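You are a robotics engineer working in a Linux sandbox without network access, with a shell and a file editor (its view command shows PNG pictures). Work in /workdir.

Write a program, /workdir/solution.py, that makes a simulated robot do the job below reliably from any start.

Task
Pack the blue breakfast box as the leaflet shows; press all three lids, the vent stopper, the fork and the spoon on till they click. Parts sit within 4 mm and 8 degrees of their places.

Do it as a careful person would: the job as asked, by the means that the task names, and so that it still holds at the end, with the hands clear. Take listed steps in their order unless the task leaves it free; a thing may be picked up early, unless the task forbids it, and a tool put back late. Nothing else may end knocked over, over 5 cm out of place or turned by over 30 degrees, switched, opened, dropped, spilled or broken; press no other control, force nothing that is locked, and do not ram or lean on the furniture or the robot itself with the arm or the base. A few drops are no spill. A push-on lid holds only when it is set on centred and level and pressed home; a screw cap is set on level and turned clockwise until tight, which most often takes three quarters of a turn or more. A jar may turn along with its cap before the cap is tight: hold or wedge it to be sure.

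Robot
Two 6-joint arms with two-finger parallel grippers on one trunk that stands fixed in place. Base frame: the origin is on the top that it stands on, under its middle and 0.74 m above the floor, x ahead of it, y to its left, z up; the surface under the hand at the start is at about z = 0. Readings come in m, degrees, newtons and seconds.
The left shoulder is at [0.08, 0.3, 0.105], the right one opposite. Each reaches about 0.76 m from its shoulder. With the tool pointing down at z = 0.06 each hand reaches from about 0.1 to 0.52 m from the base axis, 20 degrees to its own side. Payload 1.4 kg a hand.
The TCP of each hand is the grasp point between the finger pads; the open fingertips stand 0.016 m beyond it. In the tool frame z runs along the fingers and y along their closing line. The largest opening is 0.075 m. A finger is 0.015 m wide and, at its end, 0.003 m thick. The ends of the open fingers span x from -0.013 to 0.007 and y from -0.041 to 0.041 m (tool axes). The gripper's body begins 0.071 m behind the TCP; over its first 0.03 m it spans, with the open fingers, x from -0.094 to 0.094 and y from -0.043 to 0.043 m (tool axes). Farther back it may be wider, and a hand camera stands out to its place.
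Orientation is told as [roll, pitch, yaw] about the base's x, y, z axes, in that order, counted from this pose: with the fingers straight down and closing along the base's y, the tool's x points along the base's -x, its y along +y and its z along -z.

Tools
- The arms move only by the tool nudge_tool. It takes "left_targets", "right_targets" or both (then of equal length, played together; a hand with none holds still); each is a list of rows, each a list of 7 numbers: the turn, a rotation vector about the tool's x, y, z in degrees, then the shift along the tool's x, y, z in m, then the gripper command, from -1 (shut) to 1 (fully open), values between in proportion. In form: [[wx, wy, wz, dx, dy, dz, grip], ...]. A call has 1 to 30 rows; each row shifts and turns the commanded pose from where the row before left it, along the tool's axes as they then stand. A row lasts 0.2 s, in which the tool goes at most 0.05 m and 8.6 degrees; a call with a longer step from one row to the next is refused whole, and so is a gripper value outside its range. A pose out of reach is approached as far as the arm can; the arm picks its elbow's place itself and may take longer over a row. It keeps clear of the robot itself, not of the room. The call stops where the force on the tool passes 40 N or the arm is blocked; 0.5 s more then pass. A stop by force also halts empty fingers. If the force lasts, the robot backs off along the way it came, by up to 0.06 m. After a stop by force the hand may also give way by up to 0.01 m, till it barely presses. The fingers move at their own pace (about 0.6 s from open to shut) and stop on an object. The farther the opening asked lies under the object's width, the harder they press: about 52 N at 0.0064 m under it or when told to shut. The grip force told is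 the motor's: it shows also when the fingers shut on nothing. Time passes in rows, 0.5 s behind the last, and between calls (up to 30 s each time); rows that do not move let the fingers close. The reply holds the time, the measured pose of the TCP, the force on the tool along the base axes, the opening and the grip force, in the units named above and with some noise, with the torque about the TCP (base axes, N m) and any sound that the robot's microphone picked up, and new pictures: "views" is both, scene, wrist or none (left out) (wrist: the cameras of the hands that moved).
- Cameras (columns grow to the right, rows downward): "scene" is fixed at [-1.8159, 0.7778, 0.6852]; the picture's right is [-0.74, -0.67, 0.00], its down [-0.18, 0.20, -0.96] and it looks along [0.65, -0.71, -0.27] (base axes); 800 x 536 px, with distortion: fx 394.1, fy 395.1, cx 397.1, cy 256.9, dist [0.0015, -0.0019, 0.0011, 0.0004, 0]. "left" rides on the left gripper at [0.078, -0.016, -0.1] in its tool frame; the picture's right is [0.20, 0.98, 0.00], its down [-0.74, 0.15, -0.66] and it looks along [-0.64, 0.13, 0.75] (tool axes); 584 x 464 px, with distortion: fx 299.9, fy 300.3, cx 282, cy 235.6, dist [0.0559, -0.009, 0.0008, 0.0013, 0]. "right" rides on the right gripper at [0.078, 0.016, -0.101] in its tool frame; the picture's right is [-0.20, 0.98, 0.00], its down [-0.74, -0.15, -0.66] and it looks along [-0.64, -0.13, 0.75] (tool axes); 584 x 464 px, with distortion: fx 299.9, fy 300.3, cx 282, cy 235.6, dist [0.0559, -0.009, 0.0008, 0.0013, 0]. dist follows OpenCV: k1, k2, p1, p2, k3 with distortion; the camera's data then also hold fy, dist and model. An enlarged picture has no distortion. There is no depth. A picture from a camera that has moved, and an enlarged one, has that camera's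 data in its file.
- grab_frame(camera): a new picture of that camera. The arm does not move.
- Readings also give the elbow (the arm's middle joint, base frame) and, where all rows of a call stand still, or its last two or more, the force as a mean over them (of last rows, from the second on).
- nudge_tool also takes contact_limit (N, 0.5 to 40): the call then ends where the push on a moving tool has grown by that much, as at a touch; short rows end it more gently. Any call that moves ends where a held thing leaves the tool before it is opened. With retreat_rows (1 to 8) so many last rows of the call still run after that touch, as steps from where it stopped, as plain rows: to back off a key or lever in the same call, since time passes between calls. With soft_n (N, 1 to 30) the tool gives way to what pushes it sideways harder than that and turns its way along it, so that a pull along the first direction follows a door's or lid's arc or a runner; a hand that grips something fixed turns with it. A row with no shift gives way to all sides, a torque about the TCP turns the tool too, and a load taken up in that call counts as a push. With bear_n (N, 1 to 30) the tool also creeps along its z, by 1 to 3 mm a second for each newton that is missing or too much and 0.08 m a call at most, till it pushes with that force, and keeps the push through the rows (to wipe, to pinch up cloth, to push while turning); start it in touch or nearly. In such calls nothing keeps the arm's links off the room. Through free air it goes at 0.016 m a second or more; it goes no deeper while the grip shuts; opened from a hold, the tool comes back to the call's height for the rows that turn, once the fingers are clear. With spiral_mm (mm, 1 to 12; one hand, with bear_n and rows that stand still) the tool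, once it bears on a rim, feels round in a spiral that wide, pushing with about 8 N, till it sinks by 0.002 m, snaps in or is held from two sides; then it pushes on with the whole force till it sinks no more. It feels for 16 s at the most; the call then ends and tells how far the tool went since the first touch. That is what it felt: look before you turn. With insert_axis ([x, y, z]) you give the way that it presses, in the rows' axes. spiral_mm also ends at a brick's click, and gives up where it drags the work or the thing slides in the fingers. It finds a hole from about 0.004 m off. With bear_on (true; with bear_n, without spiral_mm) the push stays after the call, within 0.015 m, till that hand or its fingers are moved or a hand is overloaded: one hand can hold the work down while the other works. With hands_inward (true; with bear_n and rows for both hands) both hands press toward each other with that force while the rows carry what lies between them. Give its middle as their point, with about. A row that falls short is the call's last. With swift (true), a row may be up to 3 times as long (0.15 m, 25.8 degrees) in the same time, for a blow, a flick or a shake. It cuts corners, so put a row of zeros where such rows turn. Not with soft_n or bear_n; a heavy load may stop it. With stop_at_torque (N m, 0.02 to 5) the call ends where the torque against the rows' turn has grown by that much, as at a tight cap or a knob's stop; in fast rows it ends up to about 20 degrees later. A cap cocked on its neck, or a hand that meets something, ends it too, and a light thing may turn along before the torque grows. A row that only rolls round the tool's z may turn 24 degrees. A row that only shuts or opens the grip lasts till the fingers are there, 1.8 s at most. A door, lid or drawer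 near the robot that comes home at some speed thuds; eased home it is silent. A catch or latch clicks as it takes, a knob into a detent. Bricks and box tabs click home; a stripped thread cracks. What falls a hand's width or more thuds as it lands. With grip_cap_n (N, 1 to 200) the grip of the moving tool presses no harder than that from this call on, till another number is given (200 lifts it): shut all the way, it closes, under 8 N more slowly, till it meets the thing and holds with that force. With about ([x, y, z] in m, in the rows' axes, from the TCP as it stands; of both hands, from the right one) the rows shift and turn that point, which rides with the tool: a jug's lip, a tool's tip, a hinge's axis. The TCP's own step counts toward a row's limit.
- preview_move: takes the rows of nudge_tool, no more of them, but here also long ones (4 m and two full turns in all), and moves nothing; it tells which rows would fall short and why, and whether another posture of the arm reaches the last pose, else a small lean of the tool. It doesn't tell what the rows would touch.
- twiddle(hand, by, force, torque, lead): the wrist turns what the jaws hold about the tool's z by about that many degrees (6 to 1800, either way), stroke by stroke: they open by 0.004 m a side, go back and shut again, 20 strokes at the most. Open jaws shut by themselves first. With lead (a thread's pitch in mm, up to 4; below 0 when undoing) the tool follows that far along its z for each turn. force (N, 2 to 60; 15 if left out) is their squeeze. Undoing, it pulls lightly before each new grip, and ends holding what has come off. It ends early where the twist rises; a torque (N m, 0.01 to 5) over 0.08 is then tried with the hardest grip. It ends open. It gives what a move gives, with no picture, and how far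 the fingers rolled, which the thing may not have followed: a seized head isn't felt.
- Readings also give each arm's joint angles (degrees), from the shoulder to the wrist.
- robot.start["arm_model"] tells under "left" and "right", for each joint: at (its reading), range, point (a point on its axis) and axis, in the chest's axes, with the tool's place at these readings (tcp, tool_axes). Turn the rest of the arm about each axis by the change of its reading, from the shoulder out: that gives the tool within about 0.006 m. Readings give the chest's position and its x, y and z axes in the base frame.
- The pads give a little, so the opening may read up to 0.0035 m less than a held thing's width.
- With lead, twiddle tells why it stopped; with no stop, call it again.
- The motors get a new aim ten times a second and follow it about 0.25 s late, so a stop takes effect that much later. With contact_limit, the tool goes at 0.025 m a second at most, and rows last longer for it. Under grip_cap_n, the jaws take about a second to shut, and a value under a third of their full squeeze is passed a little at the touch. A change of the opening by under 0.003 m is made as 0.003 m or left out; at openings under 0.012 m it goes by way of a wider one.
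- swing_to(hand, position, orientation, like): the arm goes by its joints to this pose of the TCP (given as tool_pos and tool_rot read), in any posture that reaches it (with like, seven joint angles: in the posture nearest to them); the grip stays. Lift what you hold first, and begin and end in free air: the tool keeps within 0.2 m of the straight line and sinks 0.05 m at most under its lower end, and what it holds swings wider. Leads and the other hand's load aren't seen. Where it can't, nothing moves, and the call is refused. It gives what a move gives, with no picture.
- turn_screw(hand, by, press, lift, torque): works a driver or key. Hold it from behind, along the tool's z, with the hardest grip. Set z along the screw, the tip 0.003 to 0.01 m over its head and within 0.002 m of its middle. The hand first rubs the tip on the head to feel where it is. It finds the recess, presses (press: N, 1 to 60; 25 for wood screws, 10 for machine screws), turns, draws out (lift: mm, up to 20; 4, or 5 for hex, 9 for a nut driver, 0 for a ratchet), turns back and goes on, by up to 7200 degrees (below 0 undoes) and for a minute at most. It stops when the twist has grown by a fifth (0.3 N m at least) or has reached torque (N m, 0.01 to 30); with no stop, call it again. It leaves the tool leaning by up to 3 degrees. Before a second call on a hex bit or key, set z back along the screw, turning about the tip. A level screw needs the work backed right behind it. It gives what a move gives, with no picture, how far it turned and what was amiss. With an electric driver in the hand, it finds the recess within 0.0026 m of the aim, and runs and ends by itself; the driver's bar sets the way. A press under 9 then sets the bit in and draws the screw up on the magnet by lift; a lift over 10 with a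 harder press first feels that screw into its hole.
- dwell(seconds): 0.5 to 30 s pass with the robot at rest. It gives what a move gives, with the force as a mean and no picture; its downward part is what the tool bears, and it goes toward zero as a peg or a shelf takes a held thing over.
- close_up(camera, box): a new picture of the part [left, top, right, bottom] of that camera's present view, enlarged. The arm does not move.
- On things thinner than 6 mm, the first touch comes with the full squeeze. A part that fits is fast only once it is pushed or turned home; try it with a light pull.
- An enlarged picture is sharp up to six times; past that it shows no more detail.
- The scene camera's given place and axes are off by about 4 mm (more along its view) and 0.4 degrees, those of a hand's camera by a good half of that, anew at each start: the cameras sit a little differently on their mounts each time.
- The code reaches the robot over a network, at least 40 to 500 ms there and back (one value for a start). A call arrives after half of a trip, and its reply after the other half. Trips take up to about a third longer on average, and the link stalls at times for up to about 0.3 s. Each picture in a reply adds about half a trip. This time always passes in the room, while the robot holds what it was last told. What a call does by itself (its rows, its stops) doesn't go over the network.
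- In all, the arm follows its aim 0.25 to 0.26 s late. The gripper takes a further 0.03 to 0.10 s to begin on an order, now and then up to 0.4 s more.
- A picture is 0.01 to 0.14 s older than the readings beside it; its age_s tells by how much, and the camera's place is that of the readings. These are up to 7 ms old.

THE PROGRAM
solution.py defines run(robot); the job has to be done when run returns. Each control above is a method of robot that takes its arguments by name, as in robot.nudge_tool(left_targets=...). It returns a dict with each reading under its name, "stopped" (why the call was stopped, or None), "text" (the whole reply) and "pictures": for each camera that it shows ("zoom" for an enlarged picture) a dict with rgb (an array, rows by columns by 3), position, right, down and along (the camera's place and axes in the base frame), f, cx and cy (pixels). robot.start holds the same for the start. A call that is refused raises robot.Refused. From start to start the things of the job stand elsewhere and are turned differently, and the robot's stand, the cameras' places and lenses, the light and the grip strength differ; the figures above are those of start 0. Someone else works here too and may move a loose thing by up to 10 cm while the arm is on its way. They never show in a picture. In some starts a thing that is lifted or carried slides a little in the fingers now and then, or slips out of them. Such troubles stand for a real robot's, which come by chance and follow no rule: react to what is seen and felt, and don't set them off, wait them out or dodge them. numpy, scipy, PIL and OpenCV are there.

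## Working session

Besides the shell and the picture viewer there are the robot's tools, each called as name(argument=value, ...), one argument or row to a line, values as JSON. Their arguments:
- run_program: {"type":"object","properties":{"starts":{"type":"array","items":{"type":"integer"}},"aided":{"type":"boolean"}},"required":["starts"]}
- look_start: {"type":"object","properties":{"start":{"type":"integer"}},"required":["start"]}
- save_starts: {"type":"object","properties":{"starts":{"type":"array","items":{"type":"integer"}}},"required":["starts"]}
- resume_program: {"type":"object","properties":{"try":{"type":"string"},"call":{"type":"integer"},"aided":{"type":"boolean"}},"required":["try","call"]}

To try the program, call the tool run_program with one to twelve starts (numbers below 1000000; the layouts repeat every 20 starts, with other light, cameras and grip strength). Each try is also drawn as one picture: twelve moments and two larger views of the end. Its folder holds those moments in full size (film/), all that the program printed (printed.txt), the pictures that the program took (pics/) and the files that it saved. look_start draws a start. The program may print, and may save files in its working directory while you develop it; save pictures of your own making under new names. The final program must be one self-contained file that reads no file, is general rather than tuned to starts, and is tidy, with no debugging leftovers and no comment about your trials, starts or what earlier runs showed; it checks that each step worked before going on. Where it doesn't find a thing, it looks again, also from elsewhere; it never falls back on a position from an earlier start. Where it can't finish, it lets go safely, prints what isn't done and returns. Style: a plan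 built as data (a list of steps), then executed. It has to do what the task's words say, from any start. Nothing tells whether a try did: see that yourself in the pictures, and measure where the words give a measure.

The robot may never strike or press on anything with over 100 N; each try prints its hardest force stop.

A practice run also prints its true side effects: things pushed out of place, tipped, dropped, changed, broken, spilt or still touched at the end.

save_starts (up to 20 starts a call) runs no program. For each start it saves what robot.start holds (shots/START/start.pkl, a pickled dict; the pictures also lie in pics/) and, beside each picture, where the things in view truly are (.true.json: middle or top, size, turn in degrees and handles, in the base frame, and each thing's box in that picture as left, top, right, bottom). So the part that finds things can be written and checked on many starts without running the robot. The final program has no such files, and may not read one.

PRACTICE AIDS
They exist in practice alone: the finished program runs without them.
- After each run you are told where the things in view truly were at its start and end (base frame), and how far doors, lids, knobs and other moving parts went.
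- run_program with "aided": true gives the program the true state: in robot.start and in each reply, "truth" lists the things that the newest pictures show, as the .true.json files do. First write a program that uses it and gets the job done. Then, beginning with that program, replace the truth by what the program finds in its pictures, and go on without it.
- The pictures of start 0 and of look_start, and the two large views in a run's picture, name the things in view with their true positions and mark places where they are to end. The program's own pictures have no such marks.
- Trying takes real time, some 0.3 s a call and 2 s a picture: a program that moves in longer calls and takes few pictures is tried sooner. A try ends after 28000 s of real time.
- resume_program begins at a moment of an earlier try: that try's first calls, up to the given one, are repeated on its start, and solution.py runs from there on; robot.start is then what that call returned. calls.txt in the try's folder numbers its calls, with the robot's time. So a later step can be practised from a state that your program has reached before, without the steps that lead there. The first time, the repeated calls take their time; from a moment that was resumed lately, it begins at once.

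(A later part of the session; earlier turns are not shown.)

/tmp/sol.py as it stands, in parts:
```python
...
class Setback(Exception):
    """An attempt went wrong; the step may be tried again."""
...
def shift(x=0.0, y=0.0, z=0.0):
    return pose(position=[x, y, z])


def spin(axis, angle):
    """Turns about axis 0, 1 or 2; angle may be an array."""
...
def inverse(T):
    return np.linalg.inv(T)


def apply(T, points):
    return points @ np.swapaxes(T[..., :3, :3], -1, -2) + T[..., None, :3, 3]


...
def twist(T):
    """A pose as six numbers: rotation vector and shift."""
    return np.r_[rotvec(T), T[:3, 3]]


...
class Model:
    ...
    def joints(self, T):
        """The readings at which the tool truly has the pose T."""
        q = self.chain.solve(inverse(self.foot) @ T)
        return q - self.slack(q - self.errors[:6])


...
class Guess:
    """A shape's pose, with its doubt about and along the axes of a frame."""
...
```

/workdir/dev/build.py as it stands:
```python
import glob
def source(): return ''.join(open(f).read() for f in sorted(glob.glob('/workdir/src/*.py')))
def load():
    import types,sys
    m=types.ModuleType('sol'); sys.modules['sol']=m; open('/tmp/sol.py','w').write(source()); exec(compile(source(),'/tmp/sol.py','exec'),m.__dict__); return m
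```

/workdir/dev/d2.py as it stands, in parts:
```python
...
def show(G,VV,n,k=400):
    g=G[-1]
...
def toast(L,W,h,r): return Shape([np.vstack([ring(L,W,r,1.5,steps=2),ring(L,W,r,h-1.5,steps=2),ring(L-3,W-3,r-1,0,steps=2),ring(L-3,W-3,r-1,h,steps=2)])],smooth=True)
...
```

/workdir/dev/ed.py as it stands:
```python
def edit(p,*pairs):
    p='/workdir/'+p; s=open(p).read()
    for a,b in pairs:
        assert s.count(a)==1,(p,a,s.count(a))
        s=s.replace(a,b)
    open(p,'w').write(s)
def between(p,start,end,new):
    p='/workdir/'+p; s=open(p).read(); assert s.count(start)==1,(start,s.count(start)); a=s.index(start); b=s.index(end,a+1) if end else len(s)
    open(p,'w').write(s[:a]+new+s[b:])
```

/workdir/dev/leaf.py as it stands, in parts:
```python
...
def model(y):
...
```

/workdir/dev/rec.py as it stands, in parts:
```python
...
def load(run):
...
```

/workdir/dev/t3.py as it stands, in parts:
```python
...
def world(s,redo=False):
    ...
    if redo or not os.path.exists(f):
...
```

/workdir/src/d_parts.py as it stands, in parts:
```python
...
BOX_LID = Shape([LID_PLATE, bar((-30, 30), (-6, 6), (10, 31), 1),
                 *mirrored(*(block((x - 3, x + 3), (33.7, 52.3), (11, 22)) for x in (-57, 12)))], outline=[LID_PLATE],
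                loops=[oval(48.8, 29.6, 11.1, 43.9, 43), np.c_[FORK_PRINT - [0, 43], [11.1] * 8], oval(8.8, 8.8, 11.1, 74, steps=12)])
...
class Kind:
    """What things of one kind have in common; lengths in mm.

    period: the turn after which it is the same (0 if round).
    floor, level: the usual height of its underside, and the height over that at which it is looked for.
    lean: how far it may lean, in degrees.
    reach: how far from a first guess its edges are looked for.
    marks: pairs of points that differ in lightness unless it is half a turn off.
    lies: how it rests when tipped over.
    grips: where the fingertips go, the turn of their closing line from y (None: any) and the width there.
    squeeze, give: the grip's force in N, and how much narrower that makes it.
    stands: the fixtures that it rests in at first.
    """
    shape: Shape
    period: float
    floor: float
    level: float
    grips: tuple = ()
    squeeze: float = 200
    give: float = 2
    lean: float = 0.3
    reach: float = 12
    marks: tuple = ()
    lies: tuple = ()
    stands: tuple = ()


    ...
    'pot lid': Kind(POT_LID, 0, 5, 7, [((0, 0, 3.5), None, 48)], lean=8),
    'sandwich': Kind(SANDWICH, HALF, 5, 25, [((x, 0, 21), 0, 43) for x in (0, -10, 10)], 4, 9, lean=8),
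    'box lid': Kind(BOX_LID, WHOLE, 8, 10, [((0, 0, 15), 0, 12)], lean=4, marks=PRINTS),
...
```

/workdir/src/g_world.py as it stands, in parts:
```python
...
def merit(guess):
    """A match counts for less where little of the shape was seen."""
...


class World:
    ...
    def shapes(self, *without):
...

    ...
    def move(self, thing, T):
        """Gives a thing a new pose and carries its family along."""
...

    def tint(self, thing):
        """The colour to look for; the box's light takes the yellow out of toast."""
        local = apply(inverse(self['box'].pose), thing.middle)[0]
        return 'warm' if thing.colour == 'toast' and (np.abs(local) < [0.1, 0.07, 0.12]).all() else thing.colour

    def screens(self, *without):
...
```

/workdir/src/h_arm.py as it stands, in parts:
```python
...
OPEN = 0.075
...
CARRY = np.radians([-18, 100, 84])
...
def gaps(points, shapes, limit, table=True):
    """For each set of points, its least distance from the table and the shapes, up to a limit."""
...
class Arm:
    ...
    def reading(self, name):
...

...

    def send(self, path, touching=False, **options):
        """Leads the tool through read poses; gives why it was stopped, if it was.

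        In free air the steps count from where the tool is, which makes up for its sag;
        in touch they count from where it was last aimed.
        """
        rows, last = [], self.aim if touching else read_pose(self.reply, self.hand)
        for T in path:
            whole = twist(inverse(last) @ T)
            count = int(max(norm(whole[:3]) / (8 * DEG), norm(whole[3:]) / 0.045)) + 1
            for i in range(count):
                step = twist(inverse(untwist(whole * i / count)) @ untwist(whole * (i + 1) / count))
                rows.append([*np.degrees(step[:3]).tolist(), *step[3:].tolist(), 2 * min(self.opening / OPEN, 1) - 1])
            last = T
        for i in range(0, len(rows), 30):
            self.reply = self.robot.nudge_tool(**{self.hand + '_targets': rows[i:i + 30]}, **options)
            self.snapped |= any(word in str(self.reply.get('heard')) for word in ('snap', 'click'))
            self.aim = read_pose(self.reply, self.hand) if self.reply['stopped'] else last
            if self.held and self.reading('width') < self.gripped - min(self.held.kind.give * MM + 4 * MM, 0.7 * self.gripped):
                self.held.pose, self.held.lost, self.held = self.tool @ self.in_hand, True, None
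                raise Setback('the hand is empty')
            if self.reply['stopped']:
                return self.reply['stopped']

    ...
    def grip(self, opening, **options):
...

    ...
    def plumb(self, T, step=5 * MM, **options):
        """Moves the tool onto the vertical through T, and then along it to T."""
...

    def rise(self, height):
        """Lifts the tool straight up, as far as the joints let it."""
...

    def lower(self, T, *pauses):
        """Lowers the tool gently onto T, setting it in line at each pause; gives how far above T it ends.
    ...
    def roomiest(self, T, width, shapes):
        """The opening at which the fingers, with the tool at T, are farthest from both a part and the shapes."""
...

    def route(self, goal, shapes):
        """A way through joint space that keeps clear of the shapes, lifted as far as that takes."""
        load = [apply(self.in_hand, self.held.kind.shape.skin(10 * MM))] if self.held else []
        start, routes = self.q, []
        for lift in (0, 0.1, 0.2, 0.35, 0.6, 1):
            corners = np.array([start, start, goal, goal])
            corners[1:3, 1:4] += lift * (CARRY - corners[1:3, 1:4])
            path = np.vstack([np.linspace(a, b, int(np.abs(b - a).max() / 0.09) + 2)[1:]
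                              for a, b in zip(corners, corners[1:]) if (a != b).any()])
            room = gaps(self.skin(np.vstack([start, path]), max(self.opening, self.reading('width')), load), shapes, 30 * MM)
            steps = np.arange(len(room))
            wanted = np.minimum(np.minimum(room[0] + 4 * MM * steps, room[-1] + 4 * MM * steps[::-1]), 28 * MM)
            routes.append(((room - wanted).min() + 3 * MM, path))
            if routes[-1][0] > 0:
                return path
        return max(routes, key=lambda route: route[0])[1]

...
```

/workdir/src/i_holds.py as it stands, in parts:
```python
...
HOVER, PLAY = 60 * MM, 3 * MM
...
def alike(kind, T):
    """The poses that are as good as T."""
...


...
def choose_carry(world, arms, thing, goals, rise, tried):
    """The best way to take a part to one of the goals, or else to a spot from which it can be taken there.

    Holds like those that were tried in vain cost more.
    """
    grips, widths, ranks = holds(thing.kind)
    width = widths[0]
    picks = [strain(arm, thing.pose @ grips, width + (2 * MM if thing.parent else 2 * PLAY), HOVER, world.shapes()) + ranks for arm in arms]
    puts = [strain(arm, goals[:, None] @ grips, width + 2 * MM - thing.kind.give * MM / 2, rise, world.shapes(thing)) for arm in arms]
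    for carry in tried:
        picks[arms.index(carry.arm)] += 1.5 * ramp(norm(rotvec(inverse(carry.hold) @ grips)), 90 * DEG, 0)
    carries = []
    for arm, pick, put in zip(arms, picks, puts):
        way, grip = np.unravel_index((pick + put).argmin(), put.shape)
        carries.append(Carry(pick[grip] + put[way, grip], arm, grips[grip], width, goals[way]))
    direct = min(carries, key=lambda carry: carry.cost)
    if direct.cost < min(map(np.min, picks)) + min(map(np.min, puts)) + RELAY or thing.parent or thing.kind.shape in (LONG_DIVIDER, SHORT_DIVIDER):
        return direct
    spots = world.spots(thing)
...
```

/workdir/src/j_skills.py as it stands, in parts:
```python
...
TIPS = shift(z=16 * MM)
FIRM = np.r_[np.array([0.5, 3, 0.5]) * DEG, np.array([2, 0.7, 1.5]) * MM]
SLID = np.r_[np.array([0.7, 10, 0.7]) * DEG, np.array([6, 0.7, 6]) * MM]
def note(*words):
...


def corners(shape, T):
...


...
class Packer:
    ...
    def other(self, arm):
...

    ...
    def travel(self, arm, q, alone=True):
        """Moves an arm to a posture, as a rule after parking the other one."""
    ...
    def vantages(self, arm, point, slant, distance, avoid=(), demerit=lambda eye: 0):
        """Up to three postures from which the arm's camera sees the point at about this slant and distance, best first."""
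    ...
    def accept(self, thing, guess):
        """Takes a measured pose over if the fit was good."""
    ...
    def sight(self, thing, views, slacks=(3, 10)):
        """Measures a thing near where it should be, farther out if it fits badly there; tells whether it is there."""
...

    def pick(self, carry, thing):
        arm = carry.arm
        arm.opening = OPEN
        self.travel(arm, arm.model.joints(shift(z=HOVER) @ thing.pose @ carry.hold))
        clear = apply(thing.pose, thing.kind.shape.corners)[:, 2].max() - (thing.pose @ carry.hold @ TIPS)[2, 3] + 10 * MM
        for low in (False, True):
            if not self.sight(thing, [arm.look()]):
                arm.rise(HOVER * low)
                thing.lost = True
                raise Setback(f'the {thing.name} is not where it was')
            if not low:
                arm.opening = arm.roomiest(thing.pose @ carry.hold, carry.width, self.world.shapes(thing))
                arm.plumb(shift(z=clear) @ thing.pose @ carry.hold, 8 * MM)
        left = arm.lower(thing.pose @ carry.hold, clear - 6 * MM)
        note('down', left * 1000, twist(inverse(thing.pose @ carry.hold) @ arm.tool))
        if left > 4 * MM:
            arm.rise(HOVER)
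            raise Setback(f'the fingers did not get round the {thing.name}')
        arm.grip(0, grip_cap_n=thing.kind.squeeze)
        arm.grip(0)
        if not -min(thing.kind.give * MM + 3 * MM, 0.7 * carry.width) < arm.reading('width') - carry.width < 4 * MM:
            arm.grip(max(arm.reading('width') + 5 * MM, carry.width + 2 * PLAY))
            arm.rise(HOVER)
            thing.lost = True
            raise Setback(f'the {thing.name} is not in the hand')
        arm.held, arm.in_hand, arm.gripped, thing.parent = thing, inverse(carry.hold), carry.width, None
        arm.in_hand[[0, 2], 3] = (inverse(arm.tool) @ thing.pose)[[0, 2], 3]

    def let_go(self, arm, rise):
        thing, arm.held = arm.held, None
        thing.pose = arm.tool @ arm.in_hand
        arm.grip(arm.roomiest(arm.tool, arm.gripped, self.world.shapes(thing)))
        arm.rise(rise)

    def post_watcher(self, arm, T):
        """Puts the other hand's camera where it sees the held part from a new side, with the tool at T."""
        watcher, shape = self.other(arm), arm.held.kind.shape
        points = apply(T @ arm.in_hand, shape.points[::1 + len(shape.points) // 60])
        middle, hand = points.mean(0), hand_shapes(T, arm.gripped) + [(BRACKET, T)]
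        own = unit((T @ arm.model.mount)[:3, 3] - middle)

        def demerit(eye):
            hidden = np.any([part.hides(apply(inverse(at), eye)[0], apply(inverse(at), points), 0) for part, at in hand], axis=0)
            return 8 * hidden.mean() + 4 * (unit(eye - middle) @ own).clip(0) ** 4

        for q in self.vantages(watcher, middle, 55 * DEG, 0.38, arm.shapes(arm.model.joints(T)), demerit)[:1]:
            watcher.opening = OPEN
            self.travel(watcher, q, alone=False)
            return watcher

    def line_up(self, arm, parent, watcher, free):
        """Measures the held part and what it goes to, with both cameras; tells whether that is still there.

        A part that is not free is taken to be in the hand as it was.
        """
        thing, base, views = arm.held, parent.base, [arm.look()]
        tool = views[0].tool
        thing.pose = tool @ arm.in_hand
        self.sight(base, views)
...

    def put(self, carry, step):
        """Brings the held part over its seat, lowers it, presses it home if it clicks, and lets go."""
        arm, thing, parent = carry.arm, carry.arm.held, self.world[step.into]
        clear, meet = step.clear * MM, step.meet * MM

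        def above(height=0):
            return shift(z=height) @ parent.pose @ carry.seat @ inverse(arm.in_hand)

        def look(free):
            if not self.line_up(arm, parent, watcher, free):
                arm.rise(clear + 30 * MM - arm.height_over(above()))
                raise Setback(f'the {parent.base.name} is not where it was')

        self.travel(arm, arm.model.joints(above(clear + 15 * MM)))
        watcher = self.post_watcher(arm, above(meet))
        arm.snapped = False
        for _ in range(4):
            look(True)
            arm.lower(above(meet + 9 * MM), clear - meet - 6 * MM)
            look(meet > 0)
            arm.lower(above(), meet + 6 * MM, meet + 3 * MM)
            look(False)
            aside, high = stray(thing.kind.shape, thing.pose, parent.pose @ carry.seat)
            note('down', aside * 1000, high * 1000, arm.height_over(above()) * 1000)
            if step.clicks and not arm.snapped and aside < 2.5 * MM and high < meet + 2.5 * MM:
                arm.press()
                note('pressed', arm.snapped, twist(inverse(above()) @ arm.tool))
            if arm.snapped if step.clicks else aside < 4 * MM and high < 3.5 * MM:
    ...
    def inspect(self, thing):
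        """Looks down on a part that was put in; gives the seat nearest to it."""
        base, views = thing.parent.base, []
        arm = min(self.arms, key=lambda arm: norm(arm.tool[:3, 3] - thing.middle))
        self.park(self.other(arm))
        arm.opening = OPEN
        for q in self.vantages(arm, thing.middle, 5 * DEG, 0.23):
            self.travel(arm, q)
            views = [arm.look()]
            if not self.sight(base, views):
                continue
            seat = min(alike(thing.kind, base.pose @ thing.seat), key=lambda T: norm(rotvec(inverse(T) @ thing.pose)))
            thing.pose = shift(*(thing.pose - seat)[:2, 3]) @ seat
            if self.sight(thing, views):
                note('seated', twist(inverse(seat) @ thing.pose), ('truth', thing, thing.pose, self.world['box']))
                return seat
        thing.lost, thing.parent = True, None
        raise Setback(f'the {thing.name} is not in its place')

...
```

View /workdir/v/a.png

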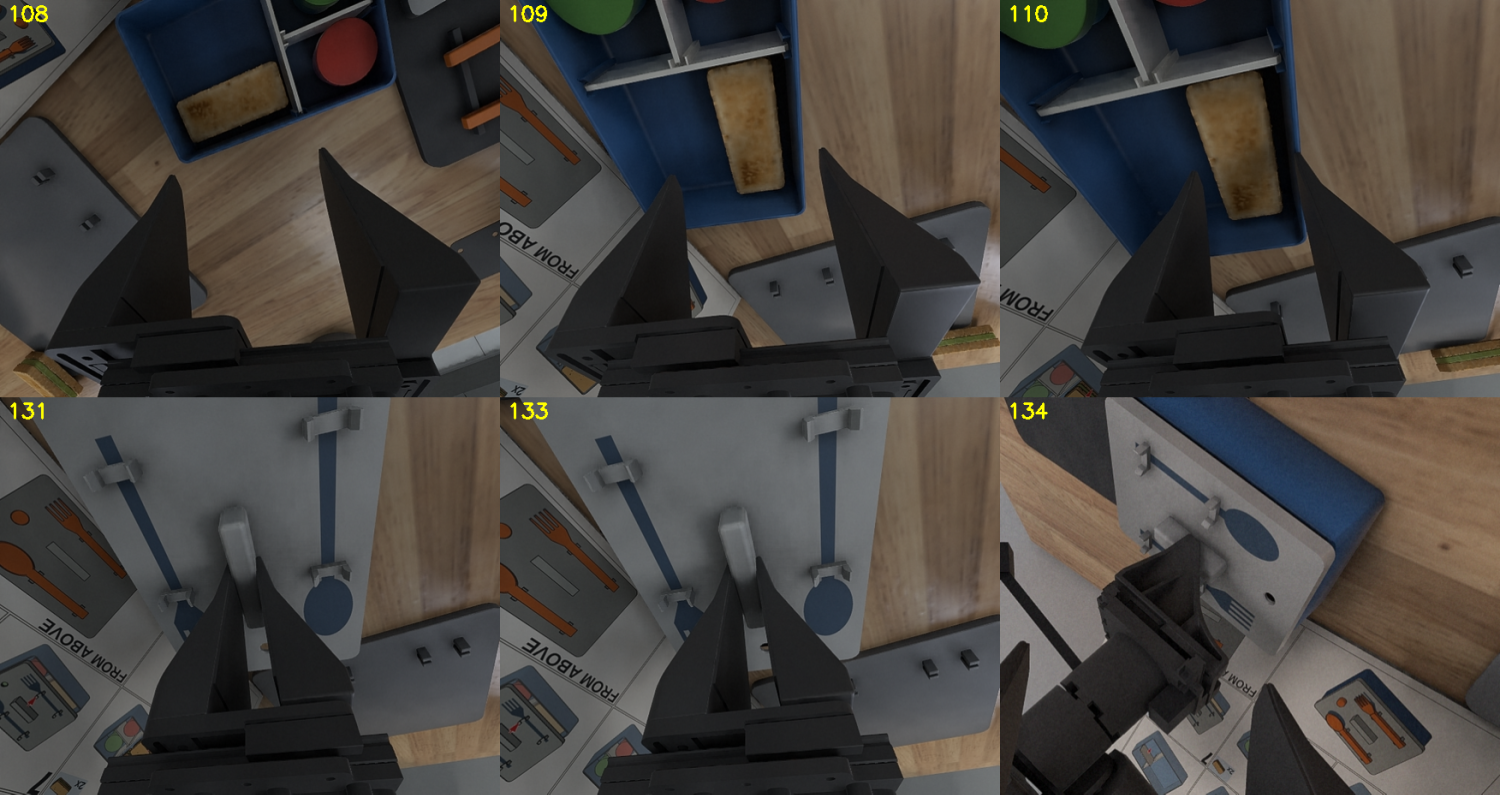

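View /workdir/v/b.png

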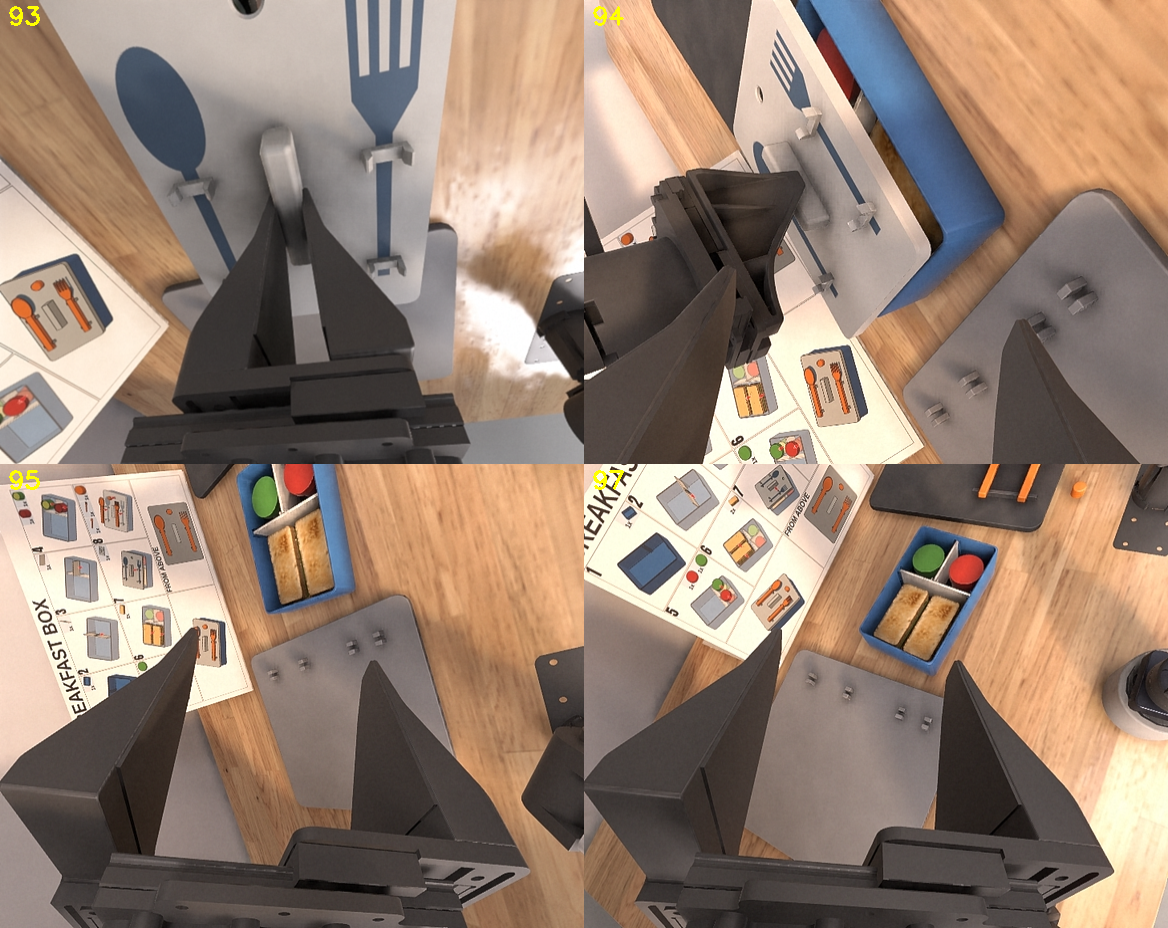

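```bash
cd /workdir; ./py - <<'EOF'
from base import *
st,calls=rec.load('/workdir/runs/014_start8')
for n in (229,251):
    nm,k,r=calls[n-1]; rows=k.get('left_targets') or k.get('right_targets'); print(len(rows),r['t']-calls[n-2][2].get('t',0)); print(r['text'][:900]); print()
for run in ('014_start0','014_start8'):
    for l in open(f'/workdir/runs/{run}/log.txt'):
        if 'grip=4' in l: print(l.rstrip(), '|'); nx=2
        elif 'nx' in dir() and nx>0: print('      ',l.rstrip()[-22:]); nx-=1
EOF
```

```text
20 5.5
t: 435.1
left_tool_pos: [0.2697, -0.0441, 0.1134]
left_tool_rot: [4.6, -14.0, -97.8]
left_ft_force: [3.4, -5.3, 1.6]
left_torque: [0.04, -0.01, 0.04]
left_width: 0.0178
left_gripper_force: 0.0
left_joint angles: [60.4, 23.9, 0.0, 77.6, 64.6, 85.3, -36.3]
left_elbow: [0.123, 0.1901, 0.3459]
right_tool_pos: [0.1691, -0.5327, 0.2187]
right_tool_rot: [0.6, -14.2, -64.7]
right_ft_force: [0.0, -0.2, 0.3]
right_torque: [-0.02, -0.02, 0.03]
right_width: 0.075
right_gripper_force: 0.0
right_joint angles: [-65.2, -3.0, 0.0, 85.0, 83.8, 89.3, -0.5]
right_elbow: [0.0628, -0.3061, 0.369]
left joints allow a turn about the tool's z of: [80.0, -160.0]
chest position: [-0.0, -0.0002, 0.1051]
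chest axes: [[1.0, 0.0, 0.0], [0.0, 1.0, 0.0], [0.0, 0.0, 1.0]]
stopped in row 20 (left hand): the held thing left the tool; the commanded pose is now the measured one

24 5.699999999999989
t: 497.9
left_tool_pos: [0.3127, 0.1806, 0.1846]
left_tool_rot: [-4.0, -45.5, -82.6]
left_ft_force: [-0.3, -0.1, 0.2]
left_torque: [0.03, 0.01, -0.03]
left_width: 0.0748
left_gripper_force: 0.2
left_joint angles: [7.0, -5.7, 0.0, 100.9, 75.9, 45.1, -73.5]
left_elbow: [0.0541, 0.3012, 0.368]
right_tool_pos: [0.1702, -0.5343, 0.2199]
right_tool_rot: [0.1, -14.2, -64.7]
right_ft_force: [-0.6, 2.7, -4.1]
right_torque: [-0.05, -0.05, -0.03]
right_width: 0.0
right_gripper_force: 7.2
right_joint angles: [-64.8, -2.4, 0.0, 84.1, 84.1, 89.9, -0.2]
right_elbow: [0.0642, -0.3082, 0.369]
right joints allow a turn about the tool's z of: [120.0, -120.0]
chest position: [-0.0, -0.0002, 0.1051]
chest axes: [[1.0, 0.0, 0.0], [0.0, 1.0, 0.0], [0.0, 0.0, 1.0]]

   .225 l n1 grip=4 [503.8 364.4  49.5] F [6. 2. 2.] w38.9 g10 |
       [-2. -1. -0.] w37.5 g3
       [-0. -0. -2.] w37.5 g4
   .240 l n1 grip=4 [273.4 210.8  49.4] F [-0.  0. -0.] w37.8 g7 |
       [ 0. -0. -0.] w36.1 g5
       [ 0. -1. -2.] w36.1 g5
   .271 r n1 grip=4 [156.7  13.1  40.8] F [ 0.  0. -0.] w39.8 g3 |
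        F [0. 1. 0.] w36.7 g5
       [ 0.  1. -4.] w36.7 g4
   .226 l n1 grip=4 [483.8 195.7  53.4] F [-1.  0.  0.] w39.9 g13 |
       [-0. -1. -0.] w38.0 g4
       [-3.  1. -2.] w38.0 g3
   .243 r n1 grip=4 [269.2 -28.8  64.6] F [1. 2. 1.] w38.2 g5 |
       [-0.  2.  1.] w38.2 g6
       [-0.  0. -6.] w38.2 g5
   .297 r n1 grip=4 [ 385.3 -101.    67.6] F [-1. -1. -1.] w0.0 g42 |
       [-1. -0. -1.] w0.0 g41
       [-1. -1. -0.] w48.9 g0
   .311 r n1 grip=4 [414.5 -93.2  36.1] F [-3. -1.  0.] w35.1 g3 |
       [-3. -1.  0.] w35.1 g3
       [-2. -0. -3.] w35.1 g2
   .348 r n1 grip=4 [374.6 -95.5  37.6] F [4. 2. 2.] w35.9 g3 |
       [-2. -0.  1.] w33.0 g6
       [-0. -0. -2.] w33.0 g6
   .364 l n1 grip=4 [215.1 414.5  45.4] F [-1. -0.  1.] w38.6 g3 |
       [-0. -0.  0.] w35.7 g6
       [-0.  1. -3.] w35.7 g6
   .379 r n1 grip=4 [153.4 -47.4  42.7] F [-0. -2. -0.] w38.9 g2 |
       [ 0. -0.  1.] w35.7 g6
       [-0.  1. -3.] w35.7 g5
```

```bash
cd /workdir; cat > dev/e1.py <<'EOF'
from ed import *
edit('src/d_parts.py',("    squeeze, give: the grip's force in N, and how much narrower that makes it.\n","    squeeze, give, shut: the grip's most force in N, how much narrower that makes it, and the opening asked.\n"),
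("    give: float = 2\n","    give: float = 2\n    shut: float = 0\n"),("for x in (0, -10, 10)], 4, 9, lean=8)","for x in (0, -10, 10)], 6, 6, 38, lean=8)"))
edit('src/h_arm.py',('''            if self.held and self.reading('width') < self.gripped - min(self.held.kind.give * MM + 4 * MM, 0.7 * self.gripped):
                self.held.pose, self.held.lost, self.held = self.tool @ self.in_hand, True, None
                raise Setback('the hand is empty')
''','''            if self.held:
                self.held.pose = self.tool @ self.in_hand
                if 'left the tool' in str(self.reply['stopped']) or not self.grips(self.held.kind, self.gripped):
                    self.held.lost, self.held = True, None
                    raise Setback('the hand is empty')
'''),('''    def send(self, path''','''    def grips(self, kind, width):
        """Whether the fingers press on something about as wide as this."""
        narrower = width - self.reading('width')
        return self.reading('gripper_force') > 0.8 and -4 * MM < narrower < min((kind.give + 4) * MM, 0.7 * width)

    def send(self, path'''),
('''    def route(self, goal, shapes):''','''    def lifted(self, q, share):
        """The posture q with the hand drawn up and in."""
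        return np.r_[q[0], q[1:4] + share * (CARRY - q[1:4]), q[4:]]

    def route(self, goal, shapes):'''),
('''            corners = np.array([start, start, goal, goal])
            corners[1:3, 1:4] += lift * (CARRY - corners[1:3, 1:4])
''','''            corners = [start, self.lifted(start, lift), self.lifted(goal, lift), goal]
'''))
edit('src/i_holds.py',('''    for carry in tried:
''','''    jaws = np.array([(x, y, z) for x in (-5 * MM, 5 * MM) for y in np.linspace(-0.5, 0.5, 25) * width for z in (0, 15 * MM)])
    caught = gaps(apply(thing.pose @ grips, jaws), world.screens(thing, thing.parent), 1 * MM, table=False) < 0
    picks = [np.where(caught, np.inf, pick) for pick in picks]
    for carry in tried:
'''))
edit('src/g_world.py',('''    def tint(self, thing):
        """The colour to look for; the box's light takes the yellow out of toast."""
        local = apply(inverse(self['box'].pose), thing.middle)[0]
        return 'warm' if thing.colour == 'toast' and (np.abs(local) < [0.1, 0.07, 0.12]).all() else thing.colour
''','''    def over_box(self, thing):
        return (np.abs(apply(inverse(self['box'].pose), thing.middle)[0]) < [0.11, 0.08, 0.15]).all()

    def tint(self, thing):
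        """The colour to look for; the box's light takes the yellow out of toast."""
        return 'warm' if thing.colour == 'toast' and self.over_box(thing) else thing.colour
'''))
between('src/j_skills.py','    def pick(self','    def let_go(self','''    def pick(self, carry, thing):
        """Closes in on a part, sighting it on the way, and grips it."""
        arm, box = carry.arm, self.world['box']
        marks = [thing.parent.base] if thing.parent else [thing]
        if not thing.parent and self.world.over_box(thing) and not self.world['box lid'].parent:
            marks.insert(0, box)
        arm.opening = OPEN
        top = max(apply(t.pose, t.kind.shape.corners)[:, 2].max() for t in [thing] + marks)
        clear = top - (thing.pose @ carry.hold @ TIPS)[2, 3] + 10 * MM
        self.travel(arm, arm.model.joints(shift(z=max(HOVER, clear + 15 * MM)) @ thing.pose @ carry.hold))
        for low in (False, True):
            view = arm.look()
            for mark in marks:
                if not self.sight(mark, [view]):
                    arm.rise(HOVER * low)
                    mark.lost = True
                    raise Setback(f'the {mark.name} is not where it was')
            arm.opening = arm.roomiest(thing.pose @ carry.hold, carry.width, self.world.shapes(thing))
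            if not low:
                arm.plumb(shift(z=clear) @ thing.pose @ carry.hold, 8 * MM)
        left = arm.lower(thing.pose @ carry.hold, clear - 6 * MM)
        note('down', left * 1000, twist(inverse(thing.pose @ carry.hold) @ arm.tool))
        if left > 4 * MM:
            arm.rise(HOVER)
            raise Setback(f'the fingers did not get round the {thing.name}')
        for _ in range(2):
            arm.grip(thing.kind.shut * MM, grip_cap_n=thing.kind.squeeze)
        if not arm.grips(thing.kind, carry.width):
            arm.grip(max(arm.reading('width') + 5 * MM, carry.width + 2 * PLAY))
            arm.rise(HOVER)
            thing.lost = True
            raise Setback(f'the {thing.name} is not in the hand')
        arm.held, arm.in_hand, arm.gripped, thing.parent = thing, inverse(carry.hold), carry.width, None
        arm.in_hand[[0, 2], 3] = (inverse(arm.tool) @ thing.pose)[[0, 2], 3]

''')
between('src/j_skills.py','    def line_up(self','    def put(self','''    def watch(self, watcher, mark, *others):
        """The watcher's view, set right by a mark whose pose is known; None if the mark does not show."""
        holder = self.other(watcher)
        view = watcher.look(np.vstack([corners(t.kind.shape, t.pose) for t in (mark, *others)]))
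        view.load = [(shape, T) for shape, T in holder.shapes() if shape is not holder.held.kind.shape]
        guess, before = self.guess(mark, 0.1), view.camera
        guess.doubt /= 5
        fit([view], [guess], self.world.screens(mark), 15 * MM, [view])
        note('watcher', mark.name, twist(shift(*-mark.middle) @ view.camera @ inverse(before) @ shift(*mark.middle)), guess)
        return view if guess.match > 0.55 and merit(guess) > 0.4 else None

    def peek(self, arm, base, watcher):
        """Draws the held part away for a moment; gives the pose of what it hid, as seen from the watcher."""
        q = arm.q
        self.travel(arm, arm.lifted(q, 0.7), alone=False)
        view = watcher and self.watch(watcher, base)
        base.lost = not view
        if base.lost:
            raise Setback(f'the {base.name} is not where it was')
        self.travel(arm, q, alone=False)
        return inverse(view.camera) @ base.pose

    def measure_held(self, arm, views, others, free):
        """Fits the held part, along with other guesses; a part that is not free is taken to be in the hand as it was."""
        thing, tool = arm.held, views[0].tool
        screens = [(shape, T) for shape, T in self.world.screens(thing) if all(shape is not g.shape for g in others)]
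        held = Guess(thing.kind.shape, self.world.tint(thing), tool @ arm.in_hand, FIRM if free else FIRM / 5, tool)
        fit(views, others + [held], screens, (5 if free else 3) * MM, views[1:])
        note('held', thing.name, twist(inverse(tool) @ held.pose @ inverse(arm.in_hand)), held)
        if free and held.match < 0.85:
            slides = [Guess(held.shape, held.colour, tool @ shift(z=z * MM) @ spin(1, angle * DEG) @ arm.in_hand, SLID, tool)
                      for z, angle in product((3, 10), (-10, 0, 10))]
            for slid in slides:
                fit(views, [slid], screens + [(g.shape, g.pose) for g in others], 6 * MM)
            held = max([held] + slides, key=lambda guess: merit(guess) + 0.08 * (guess is held))
            note('slid?', twist(inverse(tool) @ held.pose @ inverse(arm.in_hand)), held)
        if merit(held) > 0.35:
            thing.pose, arm.in_hand = held.pose, inverse(tool) @ held.pose

    def line_up(self, arm, parent, watcher, hidden, free):
        """Measures the held part and what it goes to, with both cameras; tells whether that is still there.

        hidden is the pose from peek, if the part hides what it goes to.
        """
        thing, base, views = arm.held, parent.base, [arm.look()]
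        if hidden is None:
            self.sight(base, views)
            views += filter(None, [watcher and self.watch(watcher, base, thing)])
            fixed = self.guess(base)
            self.measure_held(arm, views, [fixed], free)
            base.lost = not self.accept(base, fixed)
        else:
            self.measure_held(arm, views, [], free)
            views += filter(None, [self.watch(watcher, thing)])
            if len(views) > 1:
                self.measure_held(arm, views, [], False)
                self.world.move(base, views[1].camera @ hidden)
        if free and parent is not base and not base.lost:
            self.sight(parent, views, [1])
            note('onto', ('truth', parent, parent.pose, self.world['box']))
        note('at', ('truth', thing, thing.pose, self.world['box']))
        return not base.lost

''')
edit('src/j_skills.py',("self.line_up(arm, parent, watcher, free):","self.line_up(arm, parent, watcher, hidden, free):"),
("""        for _ in range(4):
            look(True)
""","""        for _ in range(4):
            hidden = self.peek(arm, parent, watcher) if thing.kind.shape is BOX_LID else None
            look(True)
"""),("self.vantages(watcher, middle, 55 * DEG,","self.vantages(watcher, middle, (40 if shape is BOX_LID else 55) * DEG,"),
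("        base, views = thing.parent.base, []\n","        base = thing.base\n"),
("""            seat = min(alike(thing.kind, base.pose""","""            if base is thing:
                return thing.pose
            seat = min(alike(thing.kind, base.pose"""))
EOF
./py e1.py; echo /workdir/runs/014_start0/state_291.pkl > dev/resume.txt; sed -n 288,296p runs/014_start0/calls.txt
```

```text
288 611.4 s nudge_tool
289 618.3 s nudge_tool
290 622.0 s nudge_tool
291 622.4 s close_up
292 629.7 s nudge_tool
293 631.6 s nudge_tool
294 632.0 s close_up
295 634.5 s nudge_tool
296 634.9 s close_up
```

resume_program(
  try="014_start0",
  call=291,
  aided=true,
)

```text
start 0: the program ran to its end; ended at 876 s after 144 calls; force stops 0; side effects: none; picture: runs/015_start0/film.png
truly, at the start (base frame, m): blue breakfast box middle [0.306, -0.043, 0.028], turned -97.0 degrees; long divider middle [0.404, 0.128, 0.033], turned -90.0 degrees; short divider middle [0.259, 0.13, 0.033], turned 0.0 degrees; green dip pot middle [0.135, 0.151, 0.018], turned -166.0 degrees; red dip pot middle [0.234, 0.295, 0.028], turned -90.0 degrees; toasted sandwich middle [0.501, 0.359, 0.024], turned -55.0 degrees; toasted sandwich middle [0.173, 0.007, 0.016], turned -111.0 degrees; red pot lid middle [0.291, 0.379, 0.015], turned -117.0 degrees; box lid middle [0.461, -0.399, 0.026], turned -171.0 degrees; orange fork middle [0.234, -0.309, 0.023], turned -90.0 degrees; orange spoon middle [0.294, -0.308, 0.023], turned -90.0 degrees; black packing board middle [0.344, -0.355, 0.009], turned -90.0 degrees; grey packing board middle [0.344, 0.235, 0.013], turned -90.0 degrees; white salad board middle [0.316, -0.36, -0.158], turned -90.0 degrees; beech toast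 board middle [0.316, 0.22, -0.137], turned -90.0 degrees; leaflet middle [0.609, -0.066, 0.133], turned -91.0 degrees
truly, at the end (base frame, m): blue breakfast box middle [0.305, -0.046, 0.028], turned -98.0 degrees; long divider middle [0.301, -0.068, 0.027], turned -98.0 degrees; toasted sandwich middle [0.283, -0.004, 0.02], turned -97.0 degrees; box lid middle [0.305, -0.046, 0.064], turned -98.0 degrees; orange vent stopper middle [0.294, -0.119, 0.063], turned 26.0 degrees; orange fork middle [0.262, -0.039, 0.068], turned -98.0 degrees; orange spoon middle [0.347, -0.051, 0.068], turned -98.0 degrees; napkin middle [0.326, -0.62, 0.024], its own corners [[0.333, -0.635, 0.001], [0.389, -0.701, 0.005], [0.402, -0.629, 0.031], [0.207, -0.533, 0.003]], 23% lying open; black packing board middle [0.344, -0.355, 0.009], turned -90.0 degrees; grey packing board middle [0.344, 0.235, 0.013], turned -90.0 degrees; white salad board middle [0.316, -0.36, -0.158], turned -90.0 degrees
```

```bash
cd /workdir; ./lg 015_start0 0 999 150 | grep -v 'sight' | grep -vE '^ \.[0-9]+ [lr] n[0-9]+ \[.*g[0-9]+ $' | head -130
```

```text
#0/0 STEP box lid
#0/0 carry box lid right 1.04 False 0.0133
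 .6 r n2 cont=15 [462.6 -402.7 62.8] F [-1 1 0] w24.1 g0 
 .7 r n5 cont=15 [462 -404.8 43.4] F [2 0 1] w24.1 g0 
#7/2 down 0.567 [0.1 -0.3 0.1 1 -1.1 -0.6]
 .8 r n1 grip=200 [462.3 -404 43.5] F [-3 1 -0] w11.2 g52 
 .9 r n1 grip=200 [462.3 -404 43.5] F [-3 0 -0] w11.2 g52 
#14/3 watcher box [-0.1 -0.1 0.2 1.9 3.4 0.5] m1.00 s302
#16/4 held box lid [0 0.4 -0.1 -0.1 0 0.5] m0.93 s538
#17/5 watcher box lid [0 -0.4 0.3 0.6 2.3 0.5] m0.83 s898
#17/5 held box lid [0 0 0 0 0 0.1] m0.87 s1438
#17/5 at est(-2.6 -1.6 93.4 0.4) true(-2.7 -2.4 93 1 t0)
 .18 r n3 cont=15 [298.1 -29.2 98.6] F [2 2 -0] w11.2 g52 
 .19 r n1 cont=15 [298.8 -29.6 98.6] F [3 1 -1] w11.2 g52 
#20/6 held box lid [0 0 0 0 0 -0.1] m0.92 s538
#21/7 watcher box lid [0.1 -0.5 0.1 1.9 1.3 1.3] m0.86 s865
#21/7 held box lid [0 0 0 0 0 0.1] m0.88 s1403
#21/7 at est(-1.1 -0.8 80 0.2) true(-0.7 -2.1 80 1 t0)
 .22 r n1 cont=15 [299.2 -31.5 97 ] F [1 2 -1] w11.2 g52 
 .23 r n1 cont=15 [300.5 -31.1 95.5] F [-0 -0 -1] w11.2 g52 
 .24 r n3 cont=15 [299.5 -30.7 83.8] F [3 6 7] w11.2 g52 
#25/8 held box lid [0 0 0 0 0.1 0] m0.93 s538
#26/9 watcher box lid [0.1 -0.6 0.1 1.5 2.2 1.1] m0.88 s862
#26/9 held box lid [0 0 0 0 0 0.1] m0.90 s1401
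#26/9 at est(0.6 0.5 65.1 -0.2) true(1.1 -0.9 65 1 t1)
#26/9 down 1.16 2.13 2.13
#27/9 press 10 [-0.2 0.2 0 0 0.6 1.2]
#28/9 press 15 [-0.2 0 0 0.2 0.4 2]
 .29 r n2 [299.2 -30.4 80.6] F [-1 -2 11] w11.5 g51 {'heard': 'snap'}
#29/9 press 20 [-0.3 0 0.1 0 0.4 3.2]
#30/9 pressed True [-0.1 -0.4 0.3 0.8 -0.8 0]
#35/10 STEP stopper
#35/10 carry stopper right 2.27 False 14.7
 .39 r n6 [162.9 -274.6 82.6] F [-1 -1 0] w30.5 g0 {'right hand out of reach, approached as far as the arm can': "row 1 (row 1: the arm would meet the
 .41 r n10 cont=15 [162.9 -274.6 82.6] F [-0 0 1] w30.5 g0 {'right hand out of reach, approached as far as the arm can': "row 1 (row 1: the arm would 
 .42 r n2 [167.3 -270.9 124.3] F [-3 -2 -2] w30.5 g0 {'right hand out of reach, approached as far as the arm can': 'row 2 (row 2: joint 4 at its end (
#42/12 down 106 [4.3 10.3 -1.8 8.3 -3.2 -105.9]
 .43 r n1 [167.5 -270.9 124.4] F [-1 -2 -0] w30.5 g0 {'right hand out of reach, approached as far as the arm can': 'row 1 (row 1: joint 4 at its end (
#43/12 setback the fingers did not get round the stopper
#43/12 carry stopper right 3.28 False 17.6
 .48 r n2 cont=15 [161.7 -282.5 33.8] F [-1 -1 2] w29.4 g0 
 .49 r n3 cont=15 [163.3 -283.5 21.1] F [-0 0 2] w29.4 g0 
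#49/14 down 0.0549 [0 -0.1 -0.1 -0.7 0.7 -0.3]
 .50 r n1 grip=200 [162.7 -283.4 20.5] F [1 0 1] w16.5 g52 
 .51 r n1 grip=200 [162.7 -283.4 20.5] F [0 -1 1] w16.5 g52 
#57/16 watcher box lid [0.2 -0.5 0.3 0.7 1 -0.2] m0.86 s877
#57/16 held stopper [0 -0.7 0 0.8 -0.1 -2.2] m0.60 s109
#57/16 slid? [0 -0.7 0 0.8 -0.1 -2.2] m0.60 s109
#57/16 at est(74 -0.7 101.5 0) true(73.7 0.3 104 0 t3)
 .58 r n3 cont=15 [284.8 -102.1 103.2] F [2 0 2] w16.2 g52 
 .59 r n3 cont=15 [284.5 -103.5 87.4] F [-2 -4 -1] w16.2 g52 
#61/18 watcher box lid [0 -0.5 0.2 0.8 1.5 -0.4] m0.81 s735
#61/18 held stopper [0 0.3 0 0.1 -0.1 -0.2] m0.69 s77
#61/18 slid? [-0.1 16.3 0 -2.9 0 -1] m0.92 s70
#61/18 at est(76.2 0.5 75.6 0) true(75.7 0.5 77 0 t4)
 .62 r n1 cont=15 [290.5 -104.3 87.8] F [2 3 1] w16.2 g52 
 .63 r n1 cont=15 [289.9 -103.5 85.5] F [-0 0 1] w16.2 g52 
 .64 r n2 cont=15 [289.7 -104.2 77.9] F [-3 -2 1] w16.2 g52 
#66/20 watcher box lid [0.2 -0.3 -0.3 0 0.9 -1.5] m0.86 s811
#66/20 held stopper [0 -0.1 0 -0.1 0 -0.1] m0.56 s79
#66/20 at est(75.3 1.2 63.6 0) true(74.5 1.4 65 0 t12)
#66/20 down 0.967 2.03 2.04
#67/20 press 10 [-0.1 -0.1 -0.2 -1.1 0.4 0.7]
#68/20 press 15 [-0.2 -0.1 -0.3 -1.4 0.5 1.2]
#69/20 press 20 [-0.2 -0.1 -0.3 -1 0.9 2.1]
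#70/20 press 25 [-0.4 0 -0.4 -1.1 1.2 2.7]
#71/20 press 30 [-0.3 -0.2 -0.4 -0.8 1.7 3.4]
#72/20 press 35 [-0.5 -0.2 -0.6 -1.2 2.6 4.5]
#73/20 press 40 [-0.9 -0.1 -0.5 -1.4 3.5 5.3]
 .74 r n2 [286.4 -106 71.3] F [-0 4 25] w16.8 g52 {'heard': 'snap'}
#74/20 press 45 [-1.1 -0.1 -0.8 -0.9 4.1 6.4]
#75/20 pressed True [0.1 0.6 -1.5 0.8 0.4 0.8]
#80/21 seated [0 0 0 0.2 -0.3 -0.1] est(74.4 0.2 61.5 0) true(73.7 0.3 63 0 t0)
#80/21 STEP fork
#80/21 carry fork right 0.805 False 0.00299
 .85 r n2 cont=15 [234.4 -280.9 49.8] F [-3 -2 -2] w25.5 g0 
 .86 r n2 cont=15 [233.6 -280 39.7] F [-1 -1 2] w25.5 g0 
#86/23 down -0.315 [0.4 0 0 -0.7 0.3 0.3]
 .87 r n1 grip=200 [233.5 -280.1 39.8] F [-1 -1 0] w10.9 g52 
 .88 r n1 grip=200 [233.5 -280.1 39.8] F [0 -0 2] w10.9 g51 
#93/25 watcher box lid [0.2 -0.5 0.2 1.4 1.4 0.8] m0.86 s843
#93/25 held fork [-0.1 0.2 -0.2 -0.4 0.1 0.8] m0.93 s345
#93/25 at est(-2.5 -43.4 101.6 0.5) true(-3.8 -45 102 1 t1)
 .94 r n3 cont=15 [257.2 -7.6 108.1] F [2 4 1] w10.9 g52 
 .95 r n2 cont=15 [257.2 -5.3 101 ] F [1 1 1] w10.9 g52 
#97/27 watcher box lid [0.1 -0.5 0.2 1.7 2.4 1.4] m0.86 s783
#97/27 held fork [-0.1 0.1 0 0 0 -0.1] m0.99 s349
#97/27 at est(1.5 -42.2 83 -0.5) true(0 -43.4 83 0 t0)
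 .98 r n1 cont=15 [256.8 -4.7 98.4] F [-2 -3 -2] w10.9 g52 
 .99 r n1 cont=15 [257.3 -4.5 93.8] F [-2 -3 -2] w10.9 g52 
 .100 r n2 cont=15 [256.3 -4.2 86.5] F [3 4 2] w10.9 g52 
#102/29 watcher box lid [0.2 -0.5 0.1 1.3 2.7 1.1] m0.87 s703
#102/29 held fork [0 0.1 0 0 0 0] m0.99 s309
#102/29 at est(0.8 -42.7 68.8 -0.2) true(0 -43.4 69 0 t0)
#102/29 down 0.529 1.7 1.69
#103/29 press 10 [-0.1 0.2 0 0.9 0 1.4]
#104/29 press 15 [-0.1 0.2 -0.1 0.7 0.4 1.7]
 .105 r n2 [255.7 -4.1 83.5] F [2 3 12] w10.9 g51 {'heard': 'snap'}
#105/29 press 20 [-0.1 0.1 -0.1 0.2 0.6 3]
#106/29 pressed True [0.2 0.2 -0.3 0.1 0.8 0.4]
#111/30 seated [0 0 0.1 0 -0.3 0.2] est(0.5 -42.5 67.3 -0.2) true(0 -43.4 68 0 t0)
#111/30 STEP spoon
#111/30 carry spoon right 1.26 False 0.0018
 .116 r n2 cont=15 [294.9 -280.1 48.4] F [0 -0 1] w24.6 g0 
 .117 r n2 cont=15 [294 -279.6 38.9] F [1 -0 2] w24.6 g0 
#117/32 down 0.00978 [0 0 0 -0.3 1 0]
 .118 r n1 grip=200 [294 -279.8 38.6] F [-2 -2 -0] w10.9 g53 
 .119 r n1 grip=200 [294 -279.8 38.6] F [-2 -2 -0] w10.9 g52 
#124/34 watcher box lid [0.4 -0.3 -0.1 1.5 2.4 0] m0.87 s666
#124/34 held spoon [-0.1 -0.5 -0.2 0.2 0.2 0] m0.92 s378
#124/34 at est(0.4 42 102.2 0.1) true(-0.8 41.3 102 1 t1)
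 .125 r n3 cont=15 [344.8 -17.8 105.8] F [5 6 3] w10.9 g52 
 .126 r n2 cont=15 [346 -17.7 100.1] F [2 2 2] w10.9 g52 
#128/36 watcher box lid [0.2 -0.3 -0.1 1.2 2.3 -0.2] m0.82 s666
#128/36 held spoon [0 0.3 -0.1 0.1 0 0] m0.94 s385
#128/36 at est(0.9 43.8 84 -0.2) true(0.1 42.4 84 0 t0)
 .129 r n1 cont=15 [346.1 -18.5 95.7] F [4 4 2] w10.9 g52 
 .130 r n1 cont=15 [346.5 -17.6 93.8] F [-6 -5 -2] w10.9 g52 
 .131 r n3 cont=15 [345.9 -18 83.9] F [-2 -2 3] w10.9 g52 
#133/38 watcher box lid [0.1 -0.4 0 1.2 3.2 -0.5] m0.77 s498
#133/38 held spoon [0 0 0 0 0 0] m0.97 s350
#133/38 at est(0.6 43.7 68.4 -0.1) true(0.1 42.4 69 0 t0)
#133/38 down 0.432 1.48 1.45
#134/38 press 10 [-0.2 0.1 0 0.1 0.7 0.7]
#135/38 press 15 [-0.1 0.1 0 0 0.9 1.1]
 .136 r n2 [345.7 -17.6 81.3] F [0 0 14] w10.9 g52 {'heard': 'snap'}
#136/38 press 20 [-0.2 -0.1 0 -0.2 0.3 2.6]
#137/38 pressed True [-0.1 0.1 -0.2 -0.3 0.5 -0.7]
#142/39 seated [0 -0.1 -0.1 -0.3 0 -0.3] est(0.6 43.7 66.6 -0.4) true(-0.9 42.3 68 0 t0)
```

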